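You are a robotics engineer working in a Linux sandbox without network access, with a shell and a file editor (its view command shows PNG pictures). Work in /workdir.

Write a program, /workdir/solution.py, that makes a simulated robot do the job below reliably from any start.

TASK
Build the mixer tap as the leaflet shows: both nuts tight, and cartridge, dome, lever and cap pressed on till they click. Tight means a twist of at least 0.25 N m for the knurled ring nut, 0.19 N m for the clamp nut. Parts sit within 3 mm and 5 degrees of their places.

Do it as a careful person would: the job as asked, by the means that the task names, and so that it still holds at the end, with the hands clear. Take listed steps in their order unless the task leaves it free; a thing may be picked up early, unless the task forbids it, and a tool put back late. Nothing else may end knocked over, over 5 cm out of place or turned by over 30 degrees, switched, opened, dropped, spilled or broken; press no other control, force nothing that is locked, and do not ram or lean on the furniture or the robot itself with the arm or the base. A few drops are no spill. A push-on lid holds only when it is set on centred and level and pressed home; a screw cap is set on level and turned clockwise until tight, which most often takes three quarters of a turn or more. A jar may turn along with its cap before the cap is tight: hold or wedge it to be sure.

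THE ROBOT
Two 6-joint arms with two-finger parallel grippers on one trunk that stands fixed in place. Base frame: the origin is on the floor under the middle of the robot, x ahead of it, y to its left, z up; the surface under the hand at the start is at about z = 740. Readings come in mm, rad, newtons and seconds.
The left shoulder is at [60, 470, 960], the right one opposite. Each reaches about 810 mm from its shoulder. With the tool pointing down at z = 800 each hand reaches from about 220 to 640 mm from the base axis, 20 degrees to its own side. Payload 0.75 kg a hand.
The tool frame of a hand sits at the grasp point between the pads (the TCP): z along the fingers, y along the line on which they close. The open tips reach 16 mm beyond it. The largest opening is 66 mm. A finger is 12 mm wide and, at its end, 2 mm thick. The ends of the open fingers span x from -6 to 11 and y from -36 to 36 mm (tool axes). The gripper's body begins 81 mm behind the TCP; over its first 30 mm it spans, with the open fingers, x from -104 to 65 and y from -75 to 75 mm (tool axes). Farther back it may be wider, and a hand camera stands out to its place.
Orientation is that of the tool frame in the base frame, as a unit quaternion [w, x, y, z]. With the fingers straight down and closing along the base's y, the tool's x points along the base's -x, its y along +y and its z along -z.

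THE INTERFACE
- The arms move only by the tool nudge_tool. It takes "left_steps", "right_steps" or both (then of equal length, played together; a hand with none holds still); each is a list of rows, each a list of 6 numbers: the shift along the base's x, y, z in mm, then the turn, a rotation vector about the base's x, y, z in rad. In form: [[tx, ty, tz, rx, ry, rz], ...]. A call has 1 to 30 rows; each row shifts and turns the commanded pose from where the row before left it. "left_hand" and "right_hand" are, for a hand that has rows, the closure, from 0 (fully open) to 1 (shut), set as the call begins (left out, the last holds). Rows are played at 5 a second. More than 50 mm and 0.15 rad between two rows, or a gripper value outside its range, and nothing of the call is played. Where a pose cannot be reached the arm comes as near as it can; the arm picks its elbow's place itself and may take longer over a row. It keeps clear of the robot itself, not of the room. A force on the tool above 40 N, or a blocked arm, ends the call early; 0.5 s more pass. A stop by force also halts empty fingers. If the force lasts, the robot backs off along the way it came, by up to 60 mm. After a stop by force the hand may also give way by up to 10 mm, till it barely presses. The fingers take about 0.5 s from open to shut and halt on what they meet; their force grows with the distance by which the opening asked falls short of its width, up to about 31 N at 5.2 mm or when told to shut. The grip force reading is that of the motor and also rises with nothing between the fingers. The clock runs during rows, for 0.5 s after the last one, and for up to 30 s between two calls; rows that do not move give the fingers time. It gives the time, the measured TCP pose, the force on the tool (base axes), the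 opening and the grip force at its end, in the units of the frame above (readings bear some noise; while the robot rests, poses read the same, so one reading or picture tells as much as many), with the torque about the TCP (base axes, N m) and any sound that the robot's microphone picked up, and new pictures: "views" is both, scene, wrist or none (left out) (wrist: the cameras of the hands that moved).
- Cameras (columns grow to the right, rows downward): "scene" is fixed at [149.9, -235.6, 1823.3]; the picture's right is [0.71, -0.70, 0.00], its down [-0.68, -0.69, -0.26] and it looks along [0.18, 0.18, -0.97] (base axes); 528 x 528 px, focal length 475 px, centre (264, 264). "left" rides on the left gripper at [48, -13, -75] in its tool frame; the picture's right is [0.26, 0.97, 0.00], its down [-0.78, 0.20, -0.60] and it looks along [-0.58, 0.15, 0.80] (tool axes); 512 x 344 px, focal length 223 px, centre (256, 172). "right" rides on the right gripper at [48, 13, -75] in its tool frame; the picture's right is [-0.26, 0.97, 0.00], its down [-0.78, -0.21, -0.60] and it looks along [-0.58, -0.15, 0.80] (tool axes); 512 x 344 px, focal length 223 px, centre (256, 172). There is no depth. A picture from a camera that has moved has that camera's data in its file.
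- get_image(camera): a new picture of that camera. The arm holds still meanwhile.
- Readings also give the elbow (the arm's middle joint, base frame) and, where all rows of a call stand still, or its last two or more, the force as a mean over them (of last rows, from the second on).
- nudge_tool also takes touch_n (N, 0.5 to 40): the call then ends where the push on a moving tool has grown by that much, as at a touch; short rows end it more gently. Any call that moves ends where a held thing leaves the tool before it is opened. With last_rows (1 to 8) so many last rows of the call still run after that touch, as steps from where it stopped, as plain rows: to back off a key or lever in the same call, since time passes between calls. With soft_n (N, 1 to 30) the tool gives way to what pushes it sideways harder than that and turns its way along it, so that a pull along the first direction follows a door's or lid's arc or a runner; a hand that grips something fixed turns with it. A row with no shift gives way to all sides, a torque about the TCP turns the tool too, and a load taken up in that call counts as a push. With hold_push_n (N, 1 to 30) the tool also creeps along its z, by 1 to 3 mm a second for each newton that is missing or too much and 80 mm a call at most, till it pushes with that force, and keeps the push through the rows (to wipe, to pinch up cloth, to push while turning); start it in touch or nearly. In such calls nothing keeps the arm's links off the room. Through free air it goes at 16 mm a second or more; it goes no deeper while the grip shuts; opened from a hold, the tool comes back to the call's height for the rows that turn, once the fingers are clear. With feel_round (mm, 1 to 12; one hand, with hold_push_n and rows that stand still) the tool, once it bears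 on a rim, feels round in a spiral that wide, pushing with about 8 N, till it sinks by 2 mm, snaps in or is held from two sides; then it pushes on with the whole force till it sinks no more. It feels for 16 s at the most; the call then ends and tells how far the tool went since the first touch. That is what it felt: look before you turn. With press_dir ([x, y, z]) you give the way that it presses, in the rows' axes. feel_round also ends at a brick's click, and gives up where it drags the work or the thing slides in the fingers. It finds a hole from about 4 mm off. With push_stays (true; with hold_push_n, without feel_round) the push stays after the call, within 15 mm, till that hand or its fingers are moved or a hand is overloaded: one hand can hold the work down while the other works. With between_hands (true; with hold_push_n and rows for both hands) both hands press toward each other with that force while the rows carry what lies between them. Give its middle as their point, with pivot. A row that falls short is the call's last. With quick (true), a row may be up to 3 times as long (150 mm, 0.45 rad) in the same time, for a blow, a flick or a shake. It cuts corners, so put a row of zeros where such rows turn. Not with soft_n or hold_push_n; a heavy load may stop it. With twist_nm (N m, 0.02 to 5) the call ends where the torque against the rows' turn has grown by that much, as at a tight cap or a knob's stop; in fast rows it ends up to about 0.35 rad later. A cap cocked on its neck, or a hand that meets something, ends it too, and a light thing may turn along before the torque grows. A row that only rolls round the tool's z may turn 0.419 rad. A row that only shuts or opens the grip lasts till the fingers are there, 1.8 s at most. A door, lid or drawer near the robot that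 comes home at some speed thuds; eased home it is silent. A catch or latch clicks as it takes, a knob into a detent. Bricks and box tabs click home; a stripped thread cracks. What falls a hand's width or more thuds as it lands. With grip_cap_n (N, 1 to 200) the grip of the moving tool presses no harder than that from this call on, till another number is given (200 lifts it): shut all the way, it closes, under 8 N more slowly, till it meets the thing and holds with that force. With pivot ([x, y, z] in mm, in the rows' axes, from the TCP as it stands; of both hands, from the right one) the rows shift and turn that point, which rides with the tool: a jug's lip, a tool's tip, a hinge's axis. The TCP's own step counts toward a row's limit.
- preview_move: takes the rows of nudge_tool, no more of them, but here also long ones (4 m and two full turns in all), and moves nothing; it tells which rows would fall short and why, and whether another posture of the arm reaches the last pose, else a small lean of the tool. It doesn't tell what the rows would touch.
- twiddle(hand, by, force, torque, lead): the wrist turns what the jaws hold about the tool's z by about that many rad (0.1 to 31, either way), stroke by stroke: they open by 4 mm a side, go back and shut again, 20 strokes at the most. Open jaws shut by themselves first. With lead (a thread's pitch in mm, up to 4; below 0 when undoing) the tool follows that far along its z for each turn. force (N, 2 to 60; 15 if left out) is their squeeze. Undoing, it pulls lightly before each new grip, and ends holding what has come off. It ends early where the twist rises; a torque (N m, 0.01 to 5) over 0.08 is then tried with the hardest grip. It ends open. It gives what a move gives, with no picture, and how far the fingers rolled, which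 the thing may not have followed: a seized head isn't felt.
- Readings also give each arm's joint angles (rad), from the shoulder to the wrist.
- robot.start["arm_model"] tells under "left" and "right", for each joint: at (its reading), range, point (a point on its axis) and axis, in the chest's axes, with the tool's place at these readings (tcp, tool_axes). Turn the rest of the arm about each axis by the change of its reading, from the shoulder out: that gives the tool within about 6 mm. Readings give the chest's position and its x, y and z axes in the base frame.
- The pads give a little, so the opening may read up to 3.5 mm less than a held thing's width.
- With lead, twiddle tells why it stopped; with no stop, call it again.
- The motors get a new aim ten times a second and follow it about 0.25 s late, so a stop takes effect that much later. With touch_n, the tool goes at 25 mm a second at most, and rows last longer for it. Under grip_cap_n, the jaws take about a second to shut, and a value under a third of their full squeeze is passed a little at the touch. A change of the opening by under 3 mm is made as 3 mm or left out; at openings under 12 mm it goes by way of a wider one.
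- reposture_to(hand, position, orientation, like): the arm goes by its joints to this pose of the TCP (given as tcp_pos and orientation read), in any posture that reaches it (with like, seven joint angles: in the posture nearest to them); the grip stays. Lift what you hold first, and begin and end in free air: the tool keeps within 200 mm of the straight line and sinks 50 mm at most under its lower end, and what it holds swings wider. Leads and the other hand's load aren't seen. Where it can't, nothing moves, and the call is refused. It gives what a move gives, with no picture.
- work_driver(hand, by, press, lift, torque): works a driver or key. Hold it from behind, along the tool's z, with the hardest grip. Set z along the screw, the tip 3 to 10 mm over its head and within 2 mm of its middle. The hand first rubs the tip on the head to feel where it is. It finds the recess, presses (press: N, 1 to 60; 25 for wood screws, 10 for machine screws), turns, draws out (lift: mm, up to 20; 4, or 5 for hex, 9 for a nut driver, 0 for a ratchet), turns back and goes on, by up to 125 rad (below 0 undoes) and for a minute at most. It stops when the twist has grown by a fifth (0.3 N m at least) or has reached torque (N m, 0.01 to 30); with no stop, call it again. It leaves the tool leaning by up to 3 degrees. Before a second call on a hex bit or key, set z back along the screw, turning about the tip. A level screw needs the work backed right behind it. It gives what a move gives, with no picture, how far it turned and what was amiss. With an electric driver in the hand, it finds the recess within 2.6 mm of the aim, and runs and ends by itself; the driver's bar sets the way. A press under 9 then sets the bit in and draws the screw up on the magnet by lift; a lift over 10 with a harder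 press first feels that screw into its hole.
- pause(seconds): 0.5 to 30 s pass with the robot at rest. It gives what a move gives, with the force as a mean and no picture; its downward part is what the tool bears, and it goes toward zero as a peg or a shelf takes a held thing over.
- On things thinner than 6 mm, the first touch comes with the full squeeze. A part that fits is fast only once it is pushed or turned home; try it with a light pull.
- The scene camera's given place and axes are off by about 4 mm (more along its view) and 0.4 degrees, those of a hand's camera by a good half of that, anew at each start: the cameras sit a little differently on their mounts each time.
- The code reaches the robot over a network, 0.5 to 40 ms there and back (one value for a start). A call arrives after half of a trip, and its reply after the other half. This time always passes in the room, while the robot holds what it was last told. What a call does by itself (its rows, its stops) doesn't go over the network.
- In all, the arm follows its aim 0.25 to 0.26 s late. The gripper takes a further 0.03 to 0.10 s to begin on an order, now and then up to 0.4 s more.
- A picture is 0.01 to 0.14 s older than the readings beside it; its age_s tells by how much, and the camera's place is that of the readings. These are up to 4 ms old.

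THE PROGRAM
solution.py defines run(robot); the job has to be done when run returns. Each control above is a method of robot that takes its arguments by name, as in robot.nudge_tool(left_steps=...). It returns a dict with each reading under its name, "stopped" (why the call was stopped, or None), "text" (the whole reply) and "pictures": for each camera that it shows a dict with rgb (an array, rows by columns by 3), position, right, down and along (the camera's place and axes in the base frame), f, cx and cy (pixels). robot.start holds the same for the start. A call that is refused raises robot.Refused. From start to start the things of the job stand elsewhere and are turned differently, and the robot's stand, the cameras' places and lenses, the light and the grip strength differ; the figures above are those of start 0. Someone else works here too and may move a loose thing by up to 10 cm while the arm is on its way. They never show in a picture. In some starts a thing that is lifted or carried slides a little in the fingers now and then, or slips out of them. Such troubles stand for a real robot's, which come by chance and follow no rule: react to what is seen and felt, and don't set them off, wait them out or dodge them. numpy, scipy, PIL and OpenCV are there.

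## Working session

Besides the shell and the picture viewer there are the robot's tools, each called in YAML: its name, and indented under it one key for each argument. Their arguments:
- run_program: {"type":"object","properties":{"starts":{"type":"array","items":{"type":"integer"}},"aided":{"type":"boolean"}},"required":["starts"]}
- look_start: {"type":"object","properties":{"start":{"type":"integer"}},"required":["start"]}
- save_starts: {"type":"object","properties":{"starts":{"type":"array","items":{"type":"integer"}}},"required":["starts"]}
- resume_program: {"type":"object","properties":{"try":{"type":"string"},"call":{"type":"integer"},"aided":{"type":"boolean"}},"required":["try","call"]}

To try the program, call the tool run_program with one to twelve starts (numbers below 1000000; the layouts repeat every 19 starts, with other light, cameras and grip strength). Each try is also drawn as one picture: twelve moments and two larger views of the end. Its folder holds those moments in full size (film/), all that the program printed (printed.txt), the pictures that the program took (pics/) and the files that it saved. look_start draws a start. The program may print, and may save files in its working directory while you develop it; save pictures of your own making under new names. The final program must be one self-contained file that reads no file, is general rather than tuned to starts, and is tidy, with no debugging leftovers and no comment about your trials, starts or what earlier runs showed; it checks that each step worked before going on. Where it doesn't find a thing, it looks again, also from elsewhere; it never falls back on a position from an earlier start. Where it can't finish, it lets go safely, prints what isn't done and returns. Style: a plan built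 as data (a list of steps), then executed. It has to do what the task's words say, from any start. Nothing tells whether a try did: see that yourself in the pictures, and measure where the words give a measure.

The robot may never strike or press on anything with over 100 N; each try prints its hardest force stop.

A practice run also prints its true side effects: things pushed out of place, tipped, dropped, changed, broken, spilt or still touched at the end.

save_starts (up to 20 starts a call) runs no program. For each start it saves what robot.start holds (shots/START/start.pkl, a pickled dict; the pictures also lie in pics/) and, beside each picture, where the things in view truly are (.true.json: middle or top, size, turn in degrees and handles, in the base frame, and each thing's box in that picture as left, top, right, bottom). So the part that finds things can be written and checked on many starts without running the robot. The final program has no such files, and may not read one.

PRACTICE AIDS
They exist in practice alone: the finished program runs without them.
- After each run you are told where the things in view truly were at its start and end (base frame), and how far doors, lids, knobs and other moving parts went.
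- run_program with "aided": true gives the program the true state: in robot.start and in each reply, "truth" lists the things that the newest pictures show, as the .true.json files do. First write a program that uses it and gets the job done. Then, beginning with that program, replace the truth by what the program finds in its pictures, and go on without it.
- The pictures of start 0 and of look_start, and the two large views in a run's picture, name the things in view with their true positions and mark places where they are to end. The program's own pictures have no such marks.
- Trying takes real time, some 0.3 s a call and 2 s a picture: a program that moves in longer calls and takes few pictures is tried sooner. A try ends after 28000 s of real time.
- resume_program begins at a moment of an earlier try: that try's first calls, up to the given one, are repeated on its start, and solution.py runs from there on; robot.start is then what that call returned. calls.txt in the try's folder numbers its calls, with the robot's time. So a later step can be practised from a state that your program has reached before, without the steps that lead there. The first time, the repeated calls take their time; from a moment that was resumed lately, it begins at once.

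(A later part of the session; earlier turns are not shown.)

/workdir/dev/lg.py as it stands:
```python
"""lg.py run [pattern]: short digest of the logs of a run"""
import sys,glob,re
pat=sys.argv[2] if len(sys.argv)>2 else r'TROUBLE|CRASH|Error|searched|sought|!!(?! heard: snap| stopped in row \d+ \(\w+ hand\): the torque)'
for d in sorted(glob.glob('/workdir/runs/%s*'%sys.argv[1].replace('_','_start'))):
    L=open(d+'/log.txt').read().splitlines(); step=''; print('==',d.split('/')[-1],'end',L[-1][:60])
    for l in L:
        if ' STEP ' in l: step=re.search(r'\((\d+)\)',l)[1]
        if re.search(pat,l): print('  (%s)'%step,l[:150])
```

run_program:
  starts: [57,58,61,62,63,64,65,66,67,68,69,70]
  aided: true

```text
start 57: the program ran to its end; ended at 1323 s after 601 calls; force stops 0; side effects: none; picture: runs/036_start57/film.png
truly, at the start (base frame, mm): base seal middle [366.0, 76.0, 765.0], turned -90.0 degrees; base ring middle [325.0, -28.0, 762.0], turned 146.0 degrees; slide ring middle [366.0, 161.0, 766.0], turned -90.0 degrees; swivel spout middle [580.0, -307.0, 761.0], turned 88.0 degrees; slide ring middle [466.0, 161.0, 766.0], turned -90.0 degrees; limiter ring middle [386.0, -169.0, 760.0], turned -84.0 degrees; knurled ring nut middle [313.0, 279.0, 757.0], turned 123.0 degrees; tap cartridge middle [408.0, -366.0, 773.0], turned 178.0 degrees; clamp nut middle [438.0, 303.0, 761.0], turned 111.0 degrees; dome cover middle [300.0, -117.0, 768.0], turned 166.0 degrees; mixer lever middle [348.0, -283.0, 769.0], turned 0.0 degrees; lever cap middle [301.0, -187.0, 753.0], turned -45.0 degrees; tap body middle [441.0, -49.0, 820.0], turned -90.0 degrees; tap parts board middle [416.0, -49.0, 760.0], turned -90.0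 degrees; fudge box middle [446.0, -462.0, 749.0], turned -3.0 degrees
truly, at the end (base frame, mm): base seal middle [440.0, -49.0, 772.0], turned -159.0 degrees; base ring middle [441.0, -50.0, 781.0], turned 143.0 degrees; slide ring middle [442.0, -50.0, 853.0], turned 12.0 degrees; swivel spout middle [355.0, -47.0, 825.0], turned -92.0 degrees; slide ring middle [441.0, -50.0, 790.0], turned 44.0 degrees; knurled ring nut middle [441.0, -50.0, 863.0], turned 180.0 degrees; clamp nut middle [441.0, -50.0, 883.0], turned 106.0 degrees; dome cover middle [441.0, -50.0, 886.0], turned 167.0 degrees; mixer lever middle [397.0, -49.0, 921.0], turned -91.0 degrees; lever cap middle [441.0, -50.0, 935.0], turned -64.0 degrees; cup divider middle [443.0, 584.0, 806.0], turned -90.0 degrees; brown mailer left inner wall middle [358.0, -533.0, 741.0], turned to 0.0 degrees (shut 90.0, open 0.0); brown mailer left wall top middle [358.0, -567.0, 741.0], turned to 0.0 degrees (shut 90.0, open 0.0); brown mailer left front ear middle [269.0, -611.0, 741.0], turned to -0.0 degrees (shut 90.0, open 0.0); fudge box middle [446.0, -462.0, 749.0], turned -3.0 degrees; brown mailer left outer wall middle [358.0, -602.0, 741.0], turned to -0.0 degrees (shut 90.0, open 0.0)
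truly, parts that move: brown mailer left inner wall turns from 90 (shut) to 0 (open) degrees: 0 at the start, 0 to 0 on the way, 0 at the end; brown mailer left wall top turns from 90 (shut) to 0 (open) degrees: 0 at the start, 0 to 0 on the way, 0 at the end; brown mailer left front ear turns from 90 (shut) to 0 (open) degrees: -0 at the start, -0 to -0 on the way, -0 at the end; brown mailer left outer wall turns from 90 (shut) to 0 (open) degrees: -0 at the start, -0 to -0 on the way, -0 at the end; brown mailer left back ear turns from 90 (shut) to 0 (open) degrees: 0 at the start, 0 to 0 on the way, 0 at the end; brown mailer left lid wing turns from 90 (shut) to 0 (open) degrees: 0 at the start, 0 to 0 on the way, 0 at the end
the tap is built
clock 1322 cpu 108 calls 601

start 58: the program did not end by itself; ended at 89 s after 46 calls; force stops 0; side effects: none; picture: runs/036_start58/film.png
truly, at the start (base frame, mm): base seal middle [416.0, 26.0, 765.0], turned -90.0 degrees; base ring middle [541.0, 33.0, 762.0], turned -101.0 degrees; slide ring middle [416.0, 111.0, 766.0], turned -90.0 degrees; swivel spout middle [528.0, -300.0, 787.0], turned 0.0 degrees; slide ring middle [516.0, 111.0, 766.0], turned -90.0 degrees; limiter ring middle [367.0, -35.0, 760.0], turned 70.0 degrees; knurled ring nut middle [378.0, 198.0, 762.0], turned -55.0 degrees; tap cartridge middle [370.0, -156.0, 774.0], turned 23.0 degrees; clamp nut middle [539.0, 204.0, 766.0], turned -37.0 degrees; dome cover middle [461.0, -289.0, 772.0], turned -90.0 degrees; mixer lever middle [358.0, -377.0, 769.0], turned -14.0 degrees; lever cap middle [430.0, -359.0, 761.0], turned 47.0 degrees; tap body middle [491.0, -99.0, 820.0], turned -90.0 degrees; tap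 parts board middle [466.0, -99.0, 760.0], turned -90.0 degrees; fudge box middle [496.0, -512.0, 749.0], turned -3.0 degrees
truly, at the end (base frame, mm): base seal middle [416.0, 26.0, 765.0], turned -90.0 degrees; base ring middle [541.0, 33.0, 762.0], turned -101.0 degrees; slide ring middle [416.0, 111.0, 766.0], turned -90.0 degrees; swivel spout middle [528.0, -300.0, 787.0], turned 0.0 degrees; slide ring middle [516.0, 111.0, 766.0], turned -90.0 degrees; limiter ring middle [367.0, -35.0, 760.0], turned 70.0 degrees; knurled ring nut middle [378.0, 198.0, 762.0], turned -55.0 degrees; tap cartridge middle [370.0, -156.0, 774.0], turned 23.0 degrees; clamp nut middle [539.0, 204.0, 766.0], turned -37.0 degrees; dome cover middle [461.0, -289.0, 772.0], turned -90.0 degrees; mixer lever middle [358.0, -377.0, 769.0], turned -14.0 degrees; lever cap middle [430.0, -359.0, 761.0], turned 47.0 degrees; tap body middle [491.0, -99.0, 820.0], turned -90.0 degrees; tap parts board middle [466.0, -99.0, 760.0], turned -90.0 degrees; cup divider middle [493.0, 534.0, 806.0], turned -90.0 degrees; leaflet middle [785.0, -141.0, 873.0], turned -82.0 degrees
truly, parts that move: brown mailer left inner wall turns from 90 (shut) to 0 (open) degrees: 0 at the start, 0 to 0 on the way, 0 at the end; brown mailer left front ear turns from 90 (shut) to 0 (open) degrees: -0 at the start, -0 to -0 on the way, -0 at the end; brown mailer left wall top turns from 90 (shut) to 0 (open) degrees: 0 at the start, 0 to 0 on the way, 0 at the end; brown mailer left outer wall turns from 90 (shut) to 0 (open) degrees: -0 at the start, -0 to -0 on the way, -0 at the end

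start 61: the program ran to its end; ended at 1321 s after 606 calls; force stops 0; side effects: none; picture: runs/036_start61/film.png
truly, at the start (base frame, mm): base seal middle [416.0, 26.0, 765.0], turned -90.0 degrees; base ring middle [516.0, 26.0, 762.0], turned -90.0 degrees; slide ring middle [416.0, 111.0, 766.0], turned -90.0 degrees; swivel spout middle [528.0, -300.0, 787.0], turned 0.0 degrees; slide ring middle [516.0, 111.0, 766.0], turned -90.0 degrees; limiter ring middle [346.0, -57.0, 752.0], turned -60.0 degrees; knurled ring nut middle [570.0, 227.0, 757.0], turned 75.0 degrees; tap cartridge middle [402.0, -127.0, 774.0], turned -3.0 degrees; clamp nut middle [488.0, 238.0, 766.0], turned 87.0 degrees; dome cover middle [461.0, -289.0, 772.0], turned -90.0 degrees; mixer lever middle [398.0, -333.0, 769.0], turned 0.0 degrees; lever cap middle [400.0, -429.0, 761.0], turned 91.0 degrees; tap body middle [491.0, -99.0, 820.0], turned -90.0 degrees; tap parts board middle [466.0, -99.0, 760.0], turned -90.0 degrees
truly, at the end (base frame, mm): base seal middle [492.0, -99.0, 772.0], turned -179.0 degrees; base ring middle [491.0, -99.0, 781.0], turned 177.0 degrees; slide ring middle [492.0, -99.0, 853.0], turned -65.0 degrees; swivel spout middle [405.0, -97.0, 825.0], turned -92.0 degrees; slide ring middle [491.0, -99.0, 790.0], turned 176.0 degrees; limiter ring middle [491.0, -99.0, 897.0], turned -177.0 degrees; knurled ring nut middle [491.0, -99.0, 863.0], turned -75.0 degrees; clamp nut middle [491.0, -99.0, 883.0], turned 114.0 degrees; dome cover middle [491.0, -99.0, 886.0], turned -16.0 degrees; mixer lever middle [447.0, -99.0, 921.0], turned -90.0 degrees; lever cap middle [491.0, -99.0, 935.0], turned -179.0 degrees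; cup divider middle [493.0, 534.0, 806.0], turned -90.0 degrees; brown mailer left inner wall middle [409.0, -583.0, 741.0], turned to 0.0 degrees (shut 90.0, open 0.0); brown mailer left front ear middle [320.0, -661.0, 741.0], turned to -0.0 degrees (shut 90.0, open 0.0); brown mailer left wall top middle [409.0, -617.0, 741.0], turned to 0.0 degrees (shut 90.0, open 0.0); fudge box middle [496.0, -512.0, 749.0], turned -3.0 degrees
truly, parts that move: brown mailer left inner wall turns from 90 (shut) to 0 (open) degrees: 0 at the start, 0 to 0 on the way, 0 at the end; brown mailer left front ear turns from 90 (shut) to 0 (open) degrees: -0 at the start, -0 to -0 on the way, -0 at the end; brown mailer left wall top turns from 90 (shut) to 0 (open) degrees: 0 at the start, 0 to 0 on the way, 0 at the end; brown mailer left outer wall turns from 90 (shut) to 0 (open) degrees: -0 at the start, -0 to -0 on the way, -0 at the end
the tap is built
clock 1320 cpu 104 calls 606

start 62: the program did not end by itself; ended at 93 s after 48 calls; force stops 0; side effects: none; picture: runs/036_start62/film.png
truly, at the start (base frame, mm): base seal middle [316.0, 76.0, 765.0], turned -90.0 degrees; base ring middle [416.0, 76.0, 762.0], turned -90.0 degrees; slide ring middle [316.0, 161.0, 766.0], turned -90.0 degrees; swivel spout middle [516.0, -279.0, 761.0], turned 84.0 degrees; slide ring middle [416.0, 161.0, 766.0], turned -90.0 degrees; limiter ring middle [293.0, -38.0, 760.0], turned 125.0 degrees; knurled ring nut middle [304.0, 286.0, 762.0], turned 98.0 degrees; tap cartridge middle [297.0, -153.0, 773.0], turned -148.0 degrees; clamp nut middle [400.0, 275.0, 766.0], turned -167.0 degrees; dome cover middle [402.0, -400.0, 768.0], turned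 82.0 degrees; mixer lever middle [247.0, -270.0, 769.0], turned -102.0 degrees; lever cap middle [384.0, -185.0, 761.0], turned -170.0 degrees; tap body middle [391.0, -49.0, 820.0], turned -90.0 degrees; fudge box middle [396.0, -462.0, 749.0], turned -3.0 degrees; tap parts board middle [366.0, -49.0, 760.0], turned -90.0 degrees; brown mailer left inner wall middle [308.0, -533.0, 741.0], turned to 0.0 degrees (shut 90.0, open 0.0)
truly, at the end (base frame, mm): base seal middle [316.0, 76.0, 765.0], turned -90.0 degrees; base ring middle [416.0, 76.0, 762.0], turned -90.0 degrees; slide ring middle [316.0, 161.0, 766.0], turned -90.0 degrees; swivel spout middle [516.0, -279.0, 761.0], turned 84.0 degrees; slide ring middle [416.0, 161.0, 766.0], turned -90.0 degrees; limiter ring middle [293.0, -38.0, 760.0], turned 125.0 degrees; knurled ring nut middle [304.0, 286.0, 762.0], turned 98.0 degrees; tap cartridge middle [297.0, -153.0, 773.0], turned -148.0 degrees; clamp nut middle [400.0, 275.0, 766.0], turned -167.0 degrees; dome cover middle [402.0, -400.0, 768.0], turned 82.0 degrees; mixer lever middle [247.0, -270.0, 769.0], turned -102.0 degrees; lever cap middle [384.0, -185.0, 761.0], turned -170.0 degrees; tap body middle [391.0, -49.0, 820.0], turned -90.0 degrees; tap parts board middle [366.0, -49.0, 760.0], turned -90.0 degrees; cup divider middle [393.0, 584.0, 806.0], turned -90.0 degrees; glass peg middle [551.0, 567.0, 815.0], turned -90.0 degrees
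truly, parts that move: brown mailer left inner wall turns from 90 (shut) to 0 (open) degrees: 0 at the start, 0 to 0 on the way, 0 at the end; brown mailer left wall top turns from 90 (shut) to 0 (open) degrees: 0 at the start, 0 to 0 on the way, 0 at the end; brown mailer left back ear turns from 90 (shut) to 0 (open) degrees: 0 at the start, 0 to 0 on the way, 0 at the end; brown mailer left outer wall turns from 90 (shut) to 0 (open) degrees: -0 at the start, -0 to -0 on the way, -0 at the end; brown mailer left front ear turns from 90 (shut) to 0 (open) degrees: -0 at the start, -0 to -0 on the way, -0 at the end

start 63: the program did not end by itself; ended at 91 s after 46 calls; force stops 0; side effects: none; picture: runs/036_start63/film.png
truly, at the start (base frame, mm): base seal middle [416.0, 76.0, 765.0], turned -90.0 degrees; base ring middle [371.0, -6.0, 762.0], turned 152.0 degrees; slide ring middle [416.0, 161.0, 766.0], turned -90.0 degrees; swivel spout middle [553.0, -265.0, 787.0], turned -5.0 degrees; slide ring middle [516.0, 161.0, 766.0], turned -90.0 degrees; limiter ring middle [458.0, -304.0, 760.0], turned -28.0 degrees; knurled ring nut middle [412.0, 270.0, 762.0], turned 71.0 degrees; tap cartridge middle [389.0, -93.0, 774.0], turned 69.0 degrees; clamp nut middle [561.0, 241.0, 766.0], turned -81.0 degrees; dome cover middle [461.0, -239.0, 772.0], turned -90.0 degrees; mixer lever middle [325.0, -210.0, 755.0], turned -157.0 degrees; lever cap middle [414.0, -398.0, 753.0], turned -151.0 degrees; tap body middle [491.0, -49.0, 820.0], turned -90.0 degrees; tap parts board middle [466.0, -49.0, 760.0], turned -90.0 degrees; fudge box middle [496.0, -462.0, 749.0], turned -3.0 degrees; brown mailer left inner wall middle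 [408.0, -533.0, 741.0], turned to 0.0 degrees (shut 90.0, open 0.0)
truly, at the end (base frame, mm): base seal middle [416.0, 76.0, 765.0], turned -90.0 degrees; base ring middle [371.0, -6.0, 762.0], turned 152.0 degrees; slide ring middle [416.0, 161.0, 766.0], turned -90.0 degrees; swivel spout middle [553.0, -265.0, 787.0], turned -5.0 degrees; slide ring middle [516.0, 161.0, 766.0], turned -90.0 degrees; limiter ring middle [458.0, -304.0, 760.0], turned -28.0 degrees; knurled ring nut middle [412.0, 270.0, 762.0], turned 71.0 degrees; tap cartridge middle [389.0, -93.0, 774.0], turned 69.0 degrees; clamp nut middle [561.0, 241.0, 766.0], turned -81.0 degrees; dome cover middle [461.0, -239.0, 772.0], turned -90.0 degrees; mixer lever middle [325.0, -210.0, 755.0], turned -157.0 degrees; lever cap middle [414.0, -398.0, 753.0], turned -151.0 degrees; tap body middle [491.0, -49.0, 820.0], turned -90.0 degrees; tap parts board middle [466.0, -49.0, 760.0], turned -90.0 degrees; cup divider middle [493.0, 584.0, 806.0], turned -90.0 degrees; leaflet middle [769.0, 3.0, 873.0], turned -105.0 degrees
truly, parts that move: brown mailer left inner wall turns from 90 (shut) to 0 (open) degrees: 0 at the start, 0 to 0 on the way, 0 at the end; brown mailer left front ear turns from 90 (shut) to 0 (open) degrees: -0 at the start, -0 to -0 on the way, -0 at the end; brown mailer left wall top turns from 90 (shut) to 0 (open) degrees: 0 at the start, 0 to 0 on the way, 0 at the end; brown mailer left outer wall turns from 90 (shut) to 0 (open) degrees: -0 at the start, -0 to -0 on the way, -0 at the end

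start 64: the program did not end by itself; ended at 89 s after 46 calls; force stops 0; side effects: none; picture: runs/036_start64/film.png
truly, at the start (base frame, mm): base seal middle [416.0, 26.0, 765.0], turned -90.0 degrees; base ring middle [516.0, 26.0, 762.0], turned -90.0 degrees; slide ring middle [416.0, 111.0, 766.0], turned -90.0 degrees; swivel spout middle [528.0, -300.0, 787.0], turned 0.0 degrees; slide ring middle [516.0, 111.0, 766.0], turned -90.0 degrees; limiter ring middle [372.0, -129.0, 760.0], turned 43.0 degrees; knurled ring nut middle [364.0, 239.0, 756.0], turned -168.0 degrees; tap cartridge middle [461.0, -214.0, 790.0], turned -90.0 degrees; clamp nut middle [446.0, 208.0, 766.0], turned 25.0 degrees; dome cover middle [461.0, -289.0, 772.0], turned -90.0 degrees; mixer lever middle [398.0, -333.0, 769.0], turned 0.0 degrees; lever cap middle [516.0, -457.0, 745.0], turned -12.0 degrees; tap body middle [491.0, -99.0, 820.0], turned -90.0 degrees; tap parts board middle [466.0, -99.0, 760.0], turned -90.0 degrees; leaflet middle [697.0, -200.0, 873.0], turned -92.0 degrees; fudge box middle [496.0, -512.0, 749.0], turned -3.0 degrees
truly, at the end (base frame, mm): base seal middle [416.0, 26.0, 765.0], turned -90.0 degrees; base ring middle [516.0, 26.0, 762.0], turned -90.0 degrees; slide ring middle [416.0, 111.0, 766.0], turned -90.0 degrees; swivel spout middle [528.0, -300.0, 787.0], turned 0.0 degrees; slide ring middle [516.0, 111.0, 766.0], turned -90.0 degrees; limiter ring middle [372.0, -129.0, 760.0], turned 43.0 degrees; knurled ring nut middle [364.0, 239.0, 756.0], turned -168.0 degrees; tap cartridge middle [461.0, -214.0, 790.0], turned -90.0 degrees; clamp nut middle [446.0, 208.0, 766.0], turned 25.0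 degrees; dome cover middle [461.0, -289.0, 772.0], turned -90.0 degrees; mixer lever middle [398.0, -333.0, 769.0], turned 0.0 degrees; lever cap middle [516.0, -457.0, 745.0], turned -12.0 degrees; tap body middle [491.0, -99.0, 820.0], turned -90.0 degrees; tap parts board middle [466.0, -99.0, 760.0], turned -90.0 degrees; leaflet middle [697.0, -200.0, 873.0], turned -92.0 degrees; cup divider middle [493.0, 534.0, 806.0], turned -90.0 degrees
truly, parts that move: brown mailer left inner wall turns from 90 (shut) to 0 (open) degrees: 0 at the start, 0 to 0 on the way, 0 at the end; brown mailer left front ear turns from 90 (shut) to 0 (open) degrees: -0 at the start, -0 to -0 on the way, -0 at the end; brown mailer left wall top turns from 90 (shut) to 0 (open) degrees: 0 at the start, 0 to 0 on the way, 0 at the end; brown mailer left outer wall turns from 90 (shut) to 0 (open) degrees: -0 at the start, -0 to -0 on the way, -0 at the end

start 65: the program ran to its end; ended at 1618 s after 713 calls; force stops 0; side effects: none; picture: runs/036_start65/film.png
truly, at the start (base frame, mm): base seal middle [416.0, 26.0, 765.0], turned -90.0 degrees; base ring middle [516.0, 26.0, 762.0], turned -90.0 degrees; slide ring middle [416.0, 111.0, 766.0], turned -90.0 degrees; swivel spout middle [528.0, -300.0, 787.0], turned 0.0 degrees; slide ring middle [516.0, 111.0, 766.0], turned -90.0 degrees; limiter ring middle [346.0, -142.0, 752.0], turned 100.0 degrees; knurled ring nut middle [376.0, 220.0, 762.0], turned 76.0 degrees; tap cartridge middle [387.0, -67.0, 774.0], turned 124.0 degrees; clamp nut middle [531.0, 252.0, 762.0], turned 48.0 degrees; dome cover middle [461.0, -289.0, 772.0], turned -90.0 degrees; mixer lever middle [398.0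, -333.0, 769.0], turned 0.0 degrees; lever cap middle [461.0, -420.0, 761.0], turned -13.0 degrees; tap body middle [491.0, -99.0, 820.0], turned -90.0 degrees; tap parts board middle [466.0, -99.0, 760.0], turned -90.0 degrees
truly, at the end (base frame, mm): base seal middle [492.0, -99.0, 772.0], turned -158.0 degrees; base ring middle [491.0, -100.0, 781.0], turned -179.0 degrees; slide ring middle [492.0, -99.0, 853.0], turned -135.0 degrees; swivel spout middle [405.0, -97.0, 825.0], turned -92.0 degrees; slide ring middle [491.0, -99.0, 790.0], turned 134.0 degrees; limiter ring middle [491.0, -98.0, 897.0], turned 102.0 degrees; knurled ring nut middle [491.0, -99.0, 863.0], turned 97.0 degrees; tap cartridge middle [491.0, -99.0, 888.0], turned 108.0 degrees; clamp nut middle [491.0, -99.0, 883.0], turned 131.0 degrees; dome cover middle [461.0, -289.0, 772.0], turned -90.0 degrees; mixer lever middle [398.0, -333.0, 769.0], turned 0.0 degrees; lever cap middle [461.0, -420.0, 761.0], turned -13.0 degrees; brown mailer left inner wall middle [408.0, -583.0, 741.0], turned to 0.0 degrees (shut 90.0, open 0.0); brown mailer left front ear middle [319.0, -661.0, 741.0], turned to -0.0 degrees (shut 90.0, open 0.0); brown mailer left wall top middle [408.0, -617.0, 741.0], turned to 0.0 degrees (shut 90.0, open 0.0); fudge box middle [496.0, -512.0, 749.0], turned -3.0 degrees
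truly, parts that move: brown mailer left inner wall turns from 90 (shut) to 0 (open) degrees: 0 at the start, 0 to 0 on the way, 0 at the end; brown mailer left front ear turns from 90 (shut) to 0 (open) degrees: -0 at the start, -0 to -0 on the way, -0 at the end; brown mailer left wall top turns from 90 (shut) to 0 (open) degrees: 0 at the start, 0 to 0 on the way, 0 at the end; brown mailer left outer wall turns from 90 (shut) to 0 (open) degrees: -0 at the start, -0 to -0 on the way, -0 at the end
set the dome on: the dome is not in sight
set the dome on: the dome is not in sight
set the dome on: the dome is not in sight
set the dome on: the dome is not in sight
not done: set the dome on; click the dome home; set the lever on; click the lever home; set the cap on; click the cap home; take the hands away
clock 1618 cpu 169 calls 713

start 66: the program ran to its end; ended at 1795 s after 880 calls; force stops 0; side effects: none; picture: runs/036_start66/film.png
truly, at the start (base frame, mm): base seal middle [366.0, 126.0, 765.0], turned -90.0 degrees; base ring middle [479.0, 137.0, 762.0], turned 172.0 degrees; slide ring middle [366.0, 211.0, 766.0], turned -90.0 degrees; swivel spout middle [478.0, -200.0, 787.0], turned 0.0 degrees; slide ring middle [466.0, 211.0, 766.0], turned -90.0 degrees; limiter ring middle [348.0, -114.0, 760.0], turned -90.0 degrees; knurled ring nut middle [410.0, 337.0, 762.0], turned 41.0 degrees; tap cartridge middle [411.0, -114.0, 790.0], turned -90.0 degrees; clamp nut middle [515.0, 347.0, 760.0], turned 75.0 degrees; dome cover middle [297.0, -43.0, 767.0], turned -118.0 degrees; mixer lever middle [348.0, -233.0, 769.0], turned 0.0 degrees; lever cap middle [377.0, -336.0, 761.0], turned 123.0 degrees; tap body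 middle [441.0, 1.0, 820.0], turned -90.0 degrees; tap parts board middle [416.0, 1.0, 760.0], turned -90.0 degrees; leaflet middle [726.0, -19.0, 873.0], turned -103.0 degrees; fudge box middle [446.0, -412.0, 749.0], turned -3.0 degrees
truly, at the end (base frame, mm): base ring middle [432.0, -14.0, 781.0], turned 170.0 degrees; swivel spout middle [346.0, -9.0, 825.0], turned -94.0 degrees; limiter ring middle [432.0, -13.0, 897.0], turned -110.0 degrees; knurled ring nut middle [432.0, -14.0, 863.0], turned 40.0 degrees; tap cartridge middle [432.0, -14.0, 888.0], turned -139.0 degrees; clamp nut middle [432.0, -14.0, 883.0], turned 115.0 degrees; dome cover middle [432.0, -14.0, 886.0], turned 121.0 degrees; mixer lever middle [388.0, -11.0, 921.0], turned -94.0 degrees; lever cap middle [431.0, -14.0, 935.0], turned -134.0 degrees; brown mailer left inner wall middle [358.0, -483.0, 741.0], turned to 0.0 degrees (shut 90.0, open 0.0); brown mailer left front ear middle [269.0, -561.0, 741.0], turned to -0.0 degrees (shut 90.0, open 0.0); brown mailer left wall top middle [358.0, -517.0, 741.0], turned to 0.0 degrees (shut 90.0, open 0.0); brown mailer left outer wall middle [358.0, -552.0, 741.0], turned to -0.0 degrees (shut 90.0, open 0.0); fudge box middle [446.0, -412.0, 749.0], turned -3.0 degrees; brown mailer left back ear middle [448.0, -561.0, 741.0], turned to 0.0 degrees (shut 90.0, open 0.0); brown mailer front wall middle [268.0, -677.0, 741.0], turned to 0.0 degrees (shut 90.0, open 0.0)
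truly, parts that move: brown mailer left inner wall turns from 90 (shut) to 0 (open) degrees: 0 at the start, 0 to 0 on the way, 0 at the end; brown mailer left wall top turns from 90 (shut) to 0 (open) degrees: 0 at the start, 0 to 0 on the way, 0 at the end; brown mailer left outer wall turns from 90 (shut) to 0 (open) degrees: -0 at the start, -0 to -0 on the way, -0 at the end; brown mailer left front ear turns from 90 (shut) to 0 (open) degrees: -0 at the start, -0 to -0 on the way, -0 at the end; brown mailer left back ear turns from 90 (shut) to 0 (open) degrees: 0 at the start, 0 to 0 on the way, 0 at the end; brown mailer front wall turns from 90 (shut) to 0 (open) degrees: 0 at the start, 0 to 0 on the way, 0 at the end
fit the spout: the spout sits askew in the fingers
fit the spout: the left arm was stopped: stopped in row 6 (left hand): the held thing left the tool; the commanded pose is now the measured one
tighten the clamp nut: the fingers closed to 23 mm on the clamp nut
set the dome on: the fingers closed to 0 mm on the dome
set the dome on: the fingers closed to 0 mm on the dome
the tap is built
clock 1794 cpu 133 calls 880

start 67: the program ran to its end; ended at 1477 s after 668 calls; force stops 0; side effects: none; picture: runs/036_start67/film.png
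truly, at the start (base frame, mm): base seal middle [416.0, 26.0, 765.0], turned -90.0 degrees; base ring middle [577.0, 38.0, 760.0], turned 89.0 degrees; slide ring middle [416.0, 111.0, 766.0], turned -90.0 degrees; swivel spout middle [528.0, -300.0, 787.0], turned 0.0 degrees; slide ring middle [516.0, 111.0, 766.0], turned -90.0 degrees; limiter ring middle [382.0, -70.0, 760.0], turned -131.0 degrees; knurled ring nut middle [432.0, 247.0, 760.0], turned -146.0 degrees; tap cartridge middle [380.0, -161.0, 774.0], turned -54.0 degrees; clamp nut middle [555.0, 187.0, 766.0], turned 47.0 degrees; dome cover middle [461.0, -289.0, 772.0], turned -90.0 degrees; mixer lever middle [398.0, -333.0, 769.0], turned 0.0 degrees; lever cap middle [458.0, -407.0, 761.0], turned -111.0 degrees; tap body middle [491.0, -99.0, 820.0], turned -90.0 degrees; tap parts board middle [466.0, -99.0, 760.0], turned -90.0 degrees
truly, at the end (base frame, mm): base seal middle [491.0, -98.0, 772.0], turned -174.0 degrees; base ring middle [492.0, -98.0, 781.0], turned 15.0 degrees; swivel spout middle [406.0, -96.0, 825.0], turned -92.0 degrees; slide ring middle [491.0, -99.0, 790.0], turned -172.0 degrees; limiter ring middle [492.0, -98.0, 897.0], turned -145.0 degrees; knurled ring nut middle [492.0, -98.0, 863.0], turned 116.0 degrees; clamp nut middle [492.0, -98.0, 883.0], turned -53.0 degrees; dome cover middle [492.0, -98.0, 886.0], turned -59.0 degrees; mixer lever middle [447.0, -98.0, 921.0], turned -91.0 degrees; lever cap middle [491.0, -98.0, 935.0], turned -36.0 degrees; brown mailer left inner wall middle [408.0, -583.0, 741.0], turned to 0.0 degrees (shut 90.0, open 0.0); brown mailer left front ear middle [319.0, -661.0, 741.0], turned to -0.0 degrees (shut 90.0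, open 0.0); brown mailer left wall top middle [408.0, -617.0, 741.0], turned to 0.0 degrees (shut 90.0, open 0.0); fudge box middle [496.0, -512.0, 749.0], turned -3.0 degrees; brown mailer left outer wall middle [408.0, -652.0, 741.0], turned to -0.0 degrees (shut 90.0, open 0.0)
truly, parts that move: brown mailer left inner wall turns from 90 (shut) to 0 (open) degrees: 0 at the start, 0 to 0 on the way, 0 at the end; brown mailer left front ear turns from 90 (shut) to 0 (open) degrees: -0 at the start, -0 to -0 on the way, -0 at the end; brown mailer left wall top turns from 90 (shut) to 0 (open) degrees: 0 at the start, 0 to 0 on the way, 0 at the end; brown mailer left outer wall turns from 90 (shut) to 0 (open) degrees: -0 at the start, -0 to -0 on the way, -0 at the end
start the clamp nut: the right arm was stopped: stopped in row 4 (right hand): the held thing left the tool; the commanded pose is now the measured one
the tap is built
clock 1477 cpu 111 calls 668

start 68: the program ran to its end; ended at 1411 s after 676 calls; force stops 0; side effects: none; picture: runs/036_start68/film.png
truly, at the start (base frame, mm): base seal middle [416.0, 76.0, 765.0], turned -90.0 degrees; base ring middle [516.0, 76.0, 762.0], turned -90.0 degrees; slide ring middle [416.0, 161.0, 766.0], turned -90.0 degrees; swivel spout middle [562.0, -319.0, 772.0], turned 5.0 degrees; slide ring middle [516.0, 161.0, 766.0], turned -90.0 degrees; limiter ring middle [384.0, -64.0, 760.0], turned -65.0 degrees; knurled ring nut middle [416.0, 296.0, 760.0], turned 142.0 degrees; tap cartridge middle [461.0, -164.0, 790.0], turned -90.0 degrees; clamp nut middle [542.0, 237.0, 766.0], turned -45.0 degrees; dome cover middle [461.0, -239.0, 772.0], turned -90.0 degrees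; mixer lever middle [337.0, -175.0, 760.0], turned -143.0 degrees; lever cap middle [371.0, -354.0, 761.0], turned -134.0 degrees; tap body middle [491.0, -49.0, 820.0], turned -90.0 degrees; tap parts board middle [466.0, -49.0, 760.0], turned -90.0 degrees
truly, at the end (base frame, mm): base seal middle [489.0, -50.0, 772.0], turned -132.0 degrees; base ring middle [489.0, -49.0, 781.0], turned -147.0 degrees; slide ring middle [490.0, -49.0, 853.0], turned -46.0 degrees; swivel spout middle [403.0, -49.0, 825.0], turned -90.0 degrees; slide ring middle [489.0, -50.0, 790.0], turned -151.0 degrees; limiter ring middle [489.0, -49.0, 897.0], turned 154.0 degrees; knurled ring nut middle [489.0, -49.0, 863.0], turned 149.0 degrees; clamp nut middle [489.0, -49.0, 883.0], turned 117.0 degrees; dome cover middle [489.0, -49.0, 886.0], turned -162.0 degrees; mixer lever middle [445.0, -50.0, 921.0], turned -88.0 degrees; lever cap middle [489.0, -49.0, 935.0], turned 63.0 degrees; brown mailer left inner wall middle [408.0, -533.0, 741.0], turned to 0.0 degrees (shut 90.0, open 0.0); brown mailer left front ear middle [319.0, -611.0, 741.0], turned to -0.0 degrees (shut 90.0, open 0.0); cup divider middle [493.0, 584.0, 806.0], turned -90.0 degrees; brown mailer left wall top middle [408.0, -567.0, 741.0], turned to 0.0 degrees (shut 90.0, open 0.0); brown mailer left outer wall middle [408.0, -602.0, 741.0], turned to -0.0 degrees (shut 90.0, open 0.0)
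truly, parts that move: brown mailer left front ear turns from 90 (shut) to 0 (open) degrees: -0 at the start, -0 to -0 on the way, -0 at the end; brown mailer left inner wall turns from 90 (shut) to 0 (open) degrees: 0 at the start, 0 to 0 on the way, 0 at the end; brown mailer left wall top turns from 90 (shut) to 0 (open) degrees: 0 at the start, 0 to 0 on the way, 0 at the end; brown mailer left outer wall turns from 90 (shut) to 0 (open) degrees: -0 at the start, -0 to -0 on the way, -0 at the end; brown mailer left back ear turns from 90 (shut) to 0 (open) degrees: 0 at the start, 0 to 0 on the way, 0 at the end; brown mailer left lid wing turns from 90 (shut) to 0 (open) degrees: 0 at the start, 0 to 0 on the way, 0 at the end
the tap is built
clock 1411 cpu 105 calls 676

start 69: the program ran to its end; ended at 1275 s after 544 calls; force stops 0; side effects: none; picture: runs/036_start69/film.png
truly, at the start (base frame, mm): base seal middle [366.0, 26.0, 765.0], turned -90.0 degrees; base ring middle [466.0, 26.0, 762.0], turned -90.0 degrees; slide ring middle [366.0, 111.0, 766.0], turned -90.0 degrees; swivel spout middle [478.0, -300.0, 787.0], turned 0.0 degrees; slide ring middle [466.0, 111.0, 766.0], turned -90.0 degrees; limiter ring middle [322.0, -157.0, 760.0], turned 12.0 degrees; knurled ring nut middle [381.0, 223.0, 762.0], turned 35.0 degrees; tap cartridge middle [324.0, -92.0, 773.0], turned 84.0 degrees; clamp nut middle [499.0, 184.0, 766.0], turned 157.0 degrees; dome cover middle [411.0, -289.0, 772.0], turned -90.0 degrees; mixer lever middle [348.0, -333.0, 769.0], turned 0.0 degrees; lever cap middle [411.0, -369.0, 761.0], turned -90.0 degrees; tap body middle [441.0, -99.0, 820.0], turned -90.0 degrees; tap parts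 board middle [416.0, -99.0, 760.0], turned -90.0 degrees; fudge box middle [446.0, -512.0, 749.0], turned -3.0 degrees; leaflet middle [670.0, -122.0, 873.0], turned -84.0 degrees
truly, at the end (base frame, mm): base seal middle [442.0, -99.0, 772.0], turned -130.0 degrees; base ring middle [442.0, -98.0, 781.0], turned -171.0 degrees; slide ring middle [443.0, -99.0, 790.0], turned 163.0 degrees; swivel spout middle [357.0, -95.0, 825.0], turned -92.0 degrees; slide ring middle [443.0, -98.0, 853.0], turned 128.0 degrees; limiter ring middle [442.0, -98.0, 897.0], turned -34.0 degrees; knurled ring nut middle [443.0, -98.0, 863.0], turned -169.0 degrees; tap cartridge middle [443.0, -98.0, 888.0], turned 41.0 degrees; clamp nut middle [443.0, -98.0, 883.0], turned 5.0 degrees; dome cover middle [443.0, -98.0, 886.0], turned -78.0 degrees; mixer lever middle [399.0, -96.0, 921.0], turned -93.0 degrees; lever cap middle [442.0, -98.0, 935.0], turned -76.0 degrees; cup divider middle [443.0, 534.0, 806.0], turned -90.0 degrees; brown mailer left inner wall middle [358.0, -583.0, 741.0], turned to 0.0 degrees (shut 90.0, open 0.0); fudge box middle [446.0, -512.0, 749.0], turned -3.0 degrees; brown mailer left wall top middle [358.0, -617.0, 741.0], turned to 0.0 degrees (shut 90.0, open 0.0)
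truly, parts that move: brown mailer left inner wall turns from 90 (shut) to 0 (open) degrees: 0 at the start, 0 to 0 on the way, 0 at the end; brown mailer left wall top turns from 90 (shut) to 0 (open) degrees: 0 at the start, 0 to 0 on the way, 0 at the end; brown mailer left outer wall turns from 90 (shut) to 0 (open) degrees: -0 at the start, -0 to -0 on the way, -0 at the end
start the clamp nut: the right arm was stopped: stopped in row 6 (right hand): the held thing left the tool; the commanded pose is now the measured one
the tap is built
clock 1274 cpu 102 calls 544

start 70: the program ran to its end; ended at 1625 s after 762 calls; force stops 0; side effects: none; picture: runs/036_start70/film.png
truly, at the start (base frame, mm): base seal middle [416.0, 76.0, 765.0], turned -90.0 degrees; base ring middle [516.0, 76.0, 762.0], turned -90.0 degrees; slide ring middle [416.0, 161.0, 766.0], turned -90.0 degrees; swivel spout middle [528.0, -250.0, 787.0], turned 0.0 degrees; slide ring middle [516.0, 161.0, 766.0], turned -90.0 degrees; limiter ring middle [461.0, -383.0, 760.0], turned 136.0 degrees; knurled ring nut middle [392.0, 271.0, 762.0], turned 60.0 degrees; tap cartridge middle [363.0, 8.0, 773.0], turned -87.0 degrees; clamp nut middle [497.0, 269.0, 766.0], turned 29.0 degrees; dome cover middle [461.0, -239.0, 772.0], turned -90.0 degrees; mixer lever middle [350.0, -351.0, 769.0], turned -134.0 degrees; lever cap middle [374.0, -77.0, 761.0], turned 76.0 degrees; tap body middle [491.0, -49.0, 820.0], turned -90.0 degrees; tap parts board middle [466.0, -49.0, 760.0], turned -90.0 degrees; fudge box middle [496.0, -462.0, 749.0], turned -3.0 degrees; brown mailer left inner wall middle [408.0, -533.0, 741.0], turned to 0.0 degrees (shut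 90.0, open 0.0)
truly, at the end (base frame, mm): base seal middle [490.0, -49.0, 772.0], turned -129.0 degrees; base ring middle [489.0, -49.0, 781.0], turned -18.0 degrees; swivel spout middle [404.0, -48.0, 825.0], turned -91.0 degrees; slide ring middle [489.0, -50.0, 790.0], turned 44.0 degrees; knurled ring nut middle [490.0, -49.0, 863.0], turned 65.0 degrees; clamp nut middle [490.0, -49.0, 883.0], turned -94.0 degrees; dome cover middle [490.0, -49.0, 886.0], turned 31.0 degrees; mixer lever middle [446.0, -50.0, 921.0], turned -89.0 degrees; lever cap middle [490.0, -49.0, 935.0], turned 78.0 degrees; brown mailer left front ear middle [319.0, -611.0, 741.0], turned to -0.0 degrees (shut 90.0, open 0.0); brown mailer left inner wall middle [408.0, -533.0, 741.0], turned to 0.0 degrees (shut 90.0, open 0.0); cup divider middle [493.0, 584.0, 806.0], turned -90.0 degrees; brown mailer left wall top middle [408.0, -567.0, 741.0], turned to 0.0 degrees (shut 90.0, open 0.0); brown mailer left outer wall middle [408.0, -602.0, 741.0], turned to -0.0 degrees (shut 90.0, open 0.0); fudge box middle [496.0, -462.0, 749.0], turned -3.0 degrees; brown mailer front wall middle [318.0, -727.0, 741.0], turned to 0.0 degrees (shut 90.0, open 0.0)
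truly, parts that move: brown mailer left inner wall turns from 90 (shut) to 0 (open) degrees: 0 at the start, 0 to 0 on the way, 0 at the end; brown mailer left wall top turns from 90 (shut) to 0 (open) degrees: 0 at the start, 0 to 0 on the way, 0 at the end; brown mailer left outer wall turns from 90 (shut) to 0 (open) degrees: -0 at the start, -0 to -0 on the way, -0 at the end; brown mailer left front ear turns from 90 (shut) to 0 (open) degrees: -0 at the start, -0 to -0 on the way, -0 at the end; brown mailer front wall turns from 90 (shut) to 0 (open) degrees: 0 at the start, 0 to 0 on the way, 0 at the end
fit the spout: the spout sits askew in the fingers
fit the spout: the spout sits askew in the fingers
the tap is built
clock 1624 cpu 118 calls 762
```

```bash
cd /workdir; free -m; cat /sys/fs/cgroup/memory.max /sys/fs/cgroup/memory.peak /sys/fs/cgroup/memory.events 2>/dev/null; dmesg 2>/dev/null | tail -3; tail -c 300 runs/036_start58/printed.txt; python3 dev/lg.py 036 | cut -c1-170; df -h /workdir | tail -1; du -sh runs
```

```text
               total        used        free      shared  buff/cache   available
Mem:            3984         370        2833          13        1011        3614
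Swap:              0           0           0
== 036_start57 end 1317.6 STEP take the hands away (22) cpu 107 calls 600
== 036_start58 end 88.6 calibrated right 11 0.66 [-0.2 -0.1 0.2 1.2 1.7 3.1] [8
== 036_start61 end 1315.1 STEP take the hands away (22) cpu 104 calls 605
== 036_start62 end 92.5 calibrated right 11 0.70 [1.0 0.2 -0.1 -3.8 -0.9 0.4] [
== 036_start63 end 90.9 calibrated right 11 0.65 [-1.1 0.3 0.0 2.9 -1.7 0.6] [-
== 036_start64 end 88.9 calibrated right 11 0.67 [0.5 -0.3 -0.5 -0.4 1.2 0.7] [
== 036_start65 end 1594.4 TROUBLE the dome is not in sight 
  (16) 1257.9 searched dome True () #67 
  (16) 1257.9 TROUBLE the dome is not in sight 
  (16) 1372.1 searched dome True () #68 
  (16) 1372.1 TROUBLE the dome is not in sight 
  (16) 1481.9 searched dome True () #69 
  (16) 1481.9 TROUBLE the dome is not in sight 
  (16) 1594.4 searched dome True () #70 
  (16) 1594.4 TROUBLE the dome is not in sight 
== 036_start66 end 1789.6 STEP take the hands away (22) cpu 132 calls 879
  (5) 344.4 searched dome False (([246.6 -125.4 756.9] 0.01)) #16 dome [246.6 -125.4 756.9] t0 0.62
  (6) 385.3 TROUBLE the spout sits askew in the fingers 
  (6) 441.8    !! stopped in row 6 (left hand): the held thing left the tool; the commanded pose is now the measured one 
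  (6) 441.8 TROUBLE the left arm was stopped: stopped in row 6 (left hand): the held thing left the tool; the commanded pose is now the measured one 
  (6) 472.7 searched spout False (([260.2 14.7 768.7] 6.94)) #23 spout [260.2 14.7 768.7] t6 0.58
  (14) 1040.7 TROUBLE the fingers closed to 23 mm on the clamp nut 
  (16) 1354.6 TROUBLE the fingers closed to 0 mm on the dome 
  (16) 1379.0 searched dome False (([246.5 -125.5 756.9] 0.01)) #71 dome [246.5 -125.5 756.9] t0 0.61
  (16) 1406.0 TROUBLE the fingers closed to 0 mm on the dome 
  (16) 1430.7 searched dome False (([246.6 -125.3 756.9] 0.01)) #73 dome [246.6 -125.3 756.9] t0 0.60
  (18) 1579.1 searched lever False (([336.1 -217.6 768.0] 0.02)) #79 lever [336.1 -217.6 768.0] t0 0.53
  (20) 1678.1 searched cap False (([362.0 -350.7 759.4] 46.56)) #84 cap [362.0 -350.7 759.4] t46 0.54
== 036_start67 end 1472.1 STEP take the hands away (22) cpu 110 calls 667
  (13) 1031.3    !! stopped in row 4 (right hand): the held thing left the tool; the commanded pose is now the measured one 
  (13) 1031.3 TROUBLE the right arm was stopped: stopped in row 4 (right hand): the held thing left the tool; the commanded pose is now the measured one 
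  (13) 1060.7 searched clamp nut False (([317.5 100.0 752.9] 0.01)) #60 clamp nut [317.5 100.0 752.9] t0 0.72
== 036_start68 end 1405.6 STEP take the hands away (22) cpu 105 calls 675
  (18) 1267.3 searched lever False (([327.6 -209.7 756.9] 24.97)) #78 lever [327.6 -209.7 756.9] t24 0.56
== 036_start69 end 1269.0 STEP take the hands away (22) cpu 102 calls 543
  (13) 843.3    !! stopped in row 6 (right hand): the held thing left the tool; the commanded pose is now the measured one 
  (13) 843.3 TROUBLE the right arm was stopped: stopped in row 6 (right hand): the held thing left the tool; the commanded pose is now the measured one 
  (13) 882.7 searched clamp nut False (([453.5 47.6 768.9] 0.01)) #48 clamp nut [453.5 47.6 768.9] t0 0.65
== 036_start70 end 1619.0 STEP take the hands away (22) cpu 118 calls 761
  (6) 485.1 TROUBLE the spout sits askew in the fingers 
  (6) 536.7 searched spout False (([616.7 -186.8 768.9] 7.01)) #30 spout [616.7 -186.8 768.9] t7 0.68
  (6) 568.1 TROUBLE the spout sits askew in the fingers 
  (6) 607.3 searched spout False (([626.4 -157.7 768.9] 6.90)) #36 spout [626.4 -157.7 768.9] t6 0.68
/dev/vda        252G  6.6G   75G   9% /
3.8G	runs
```

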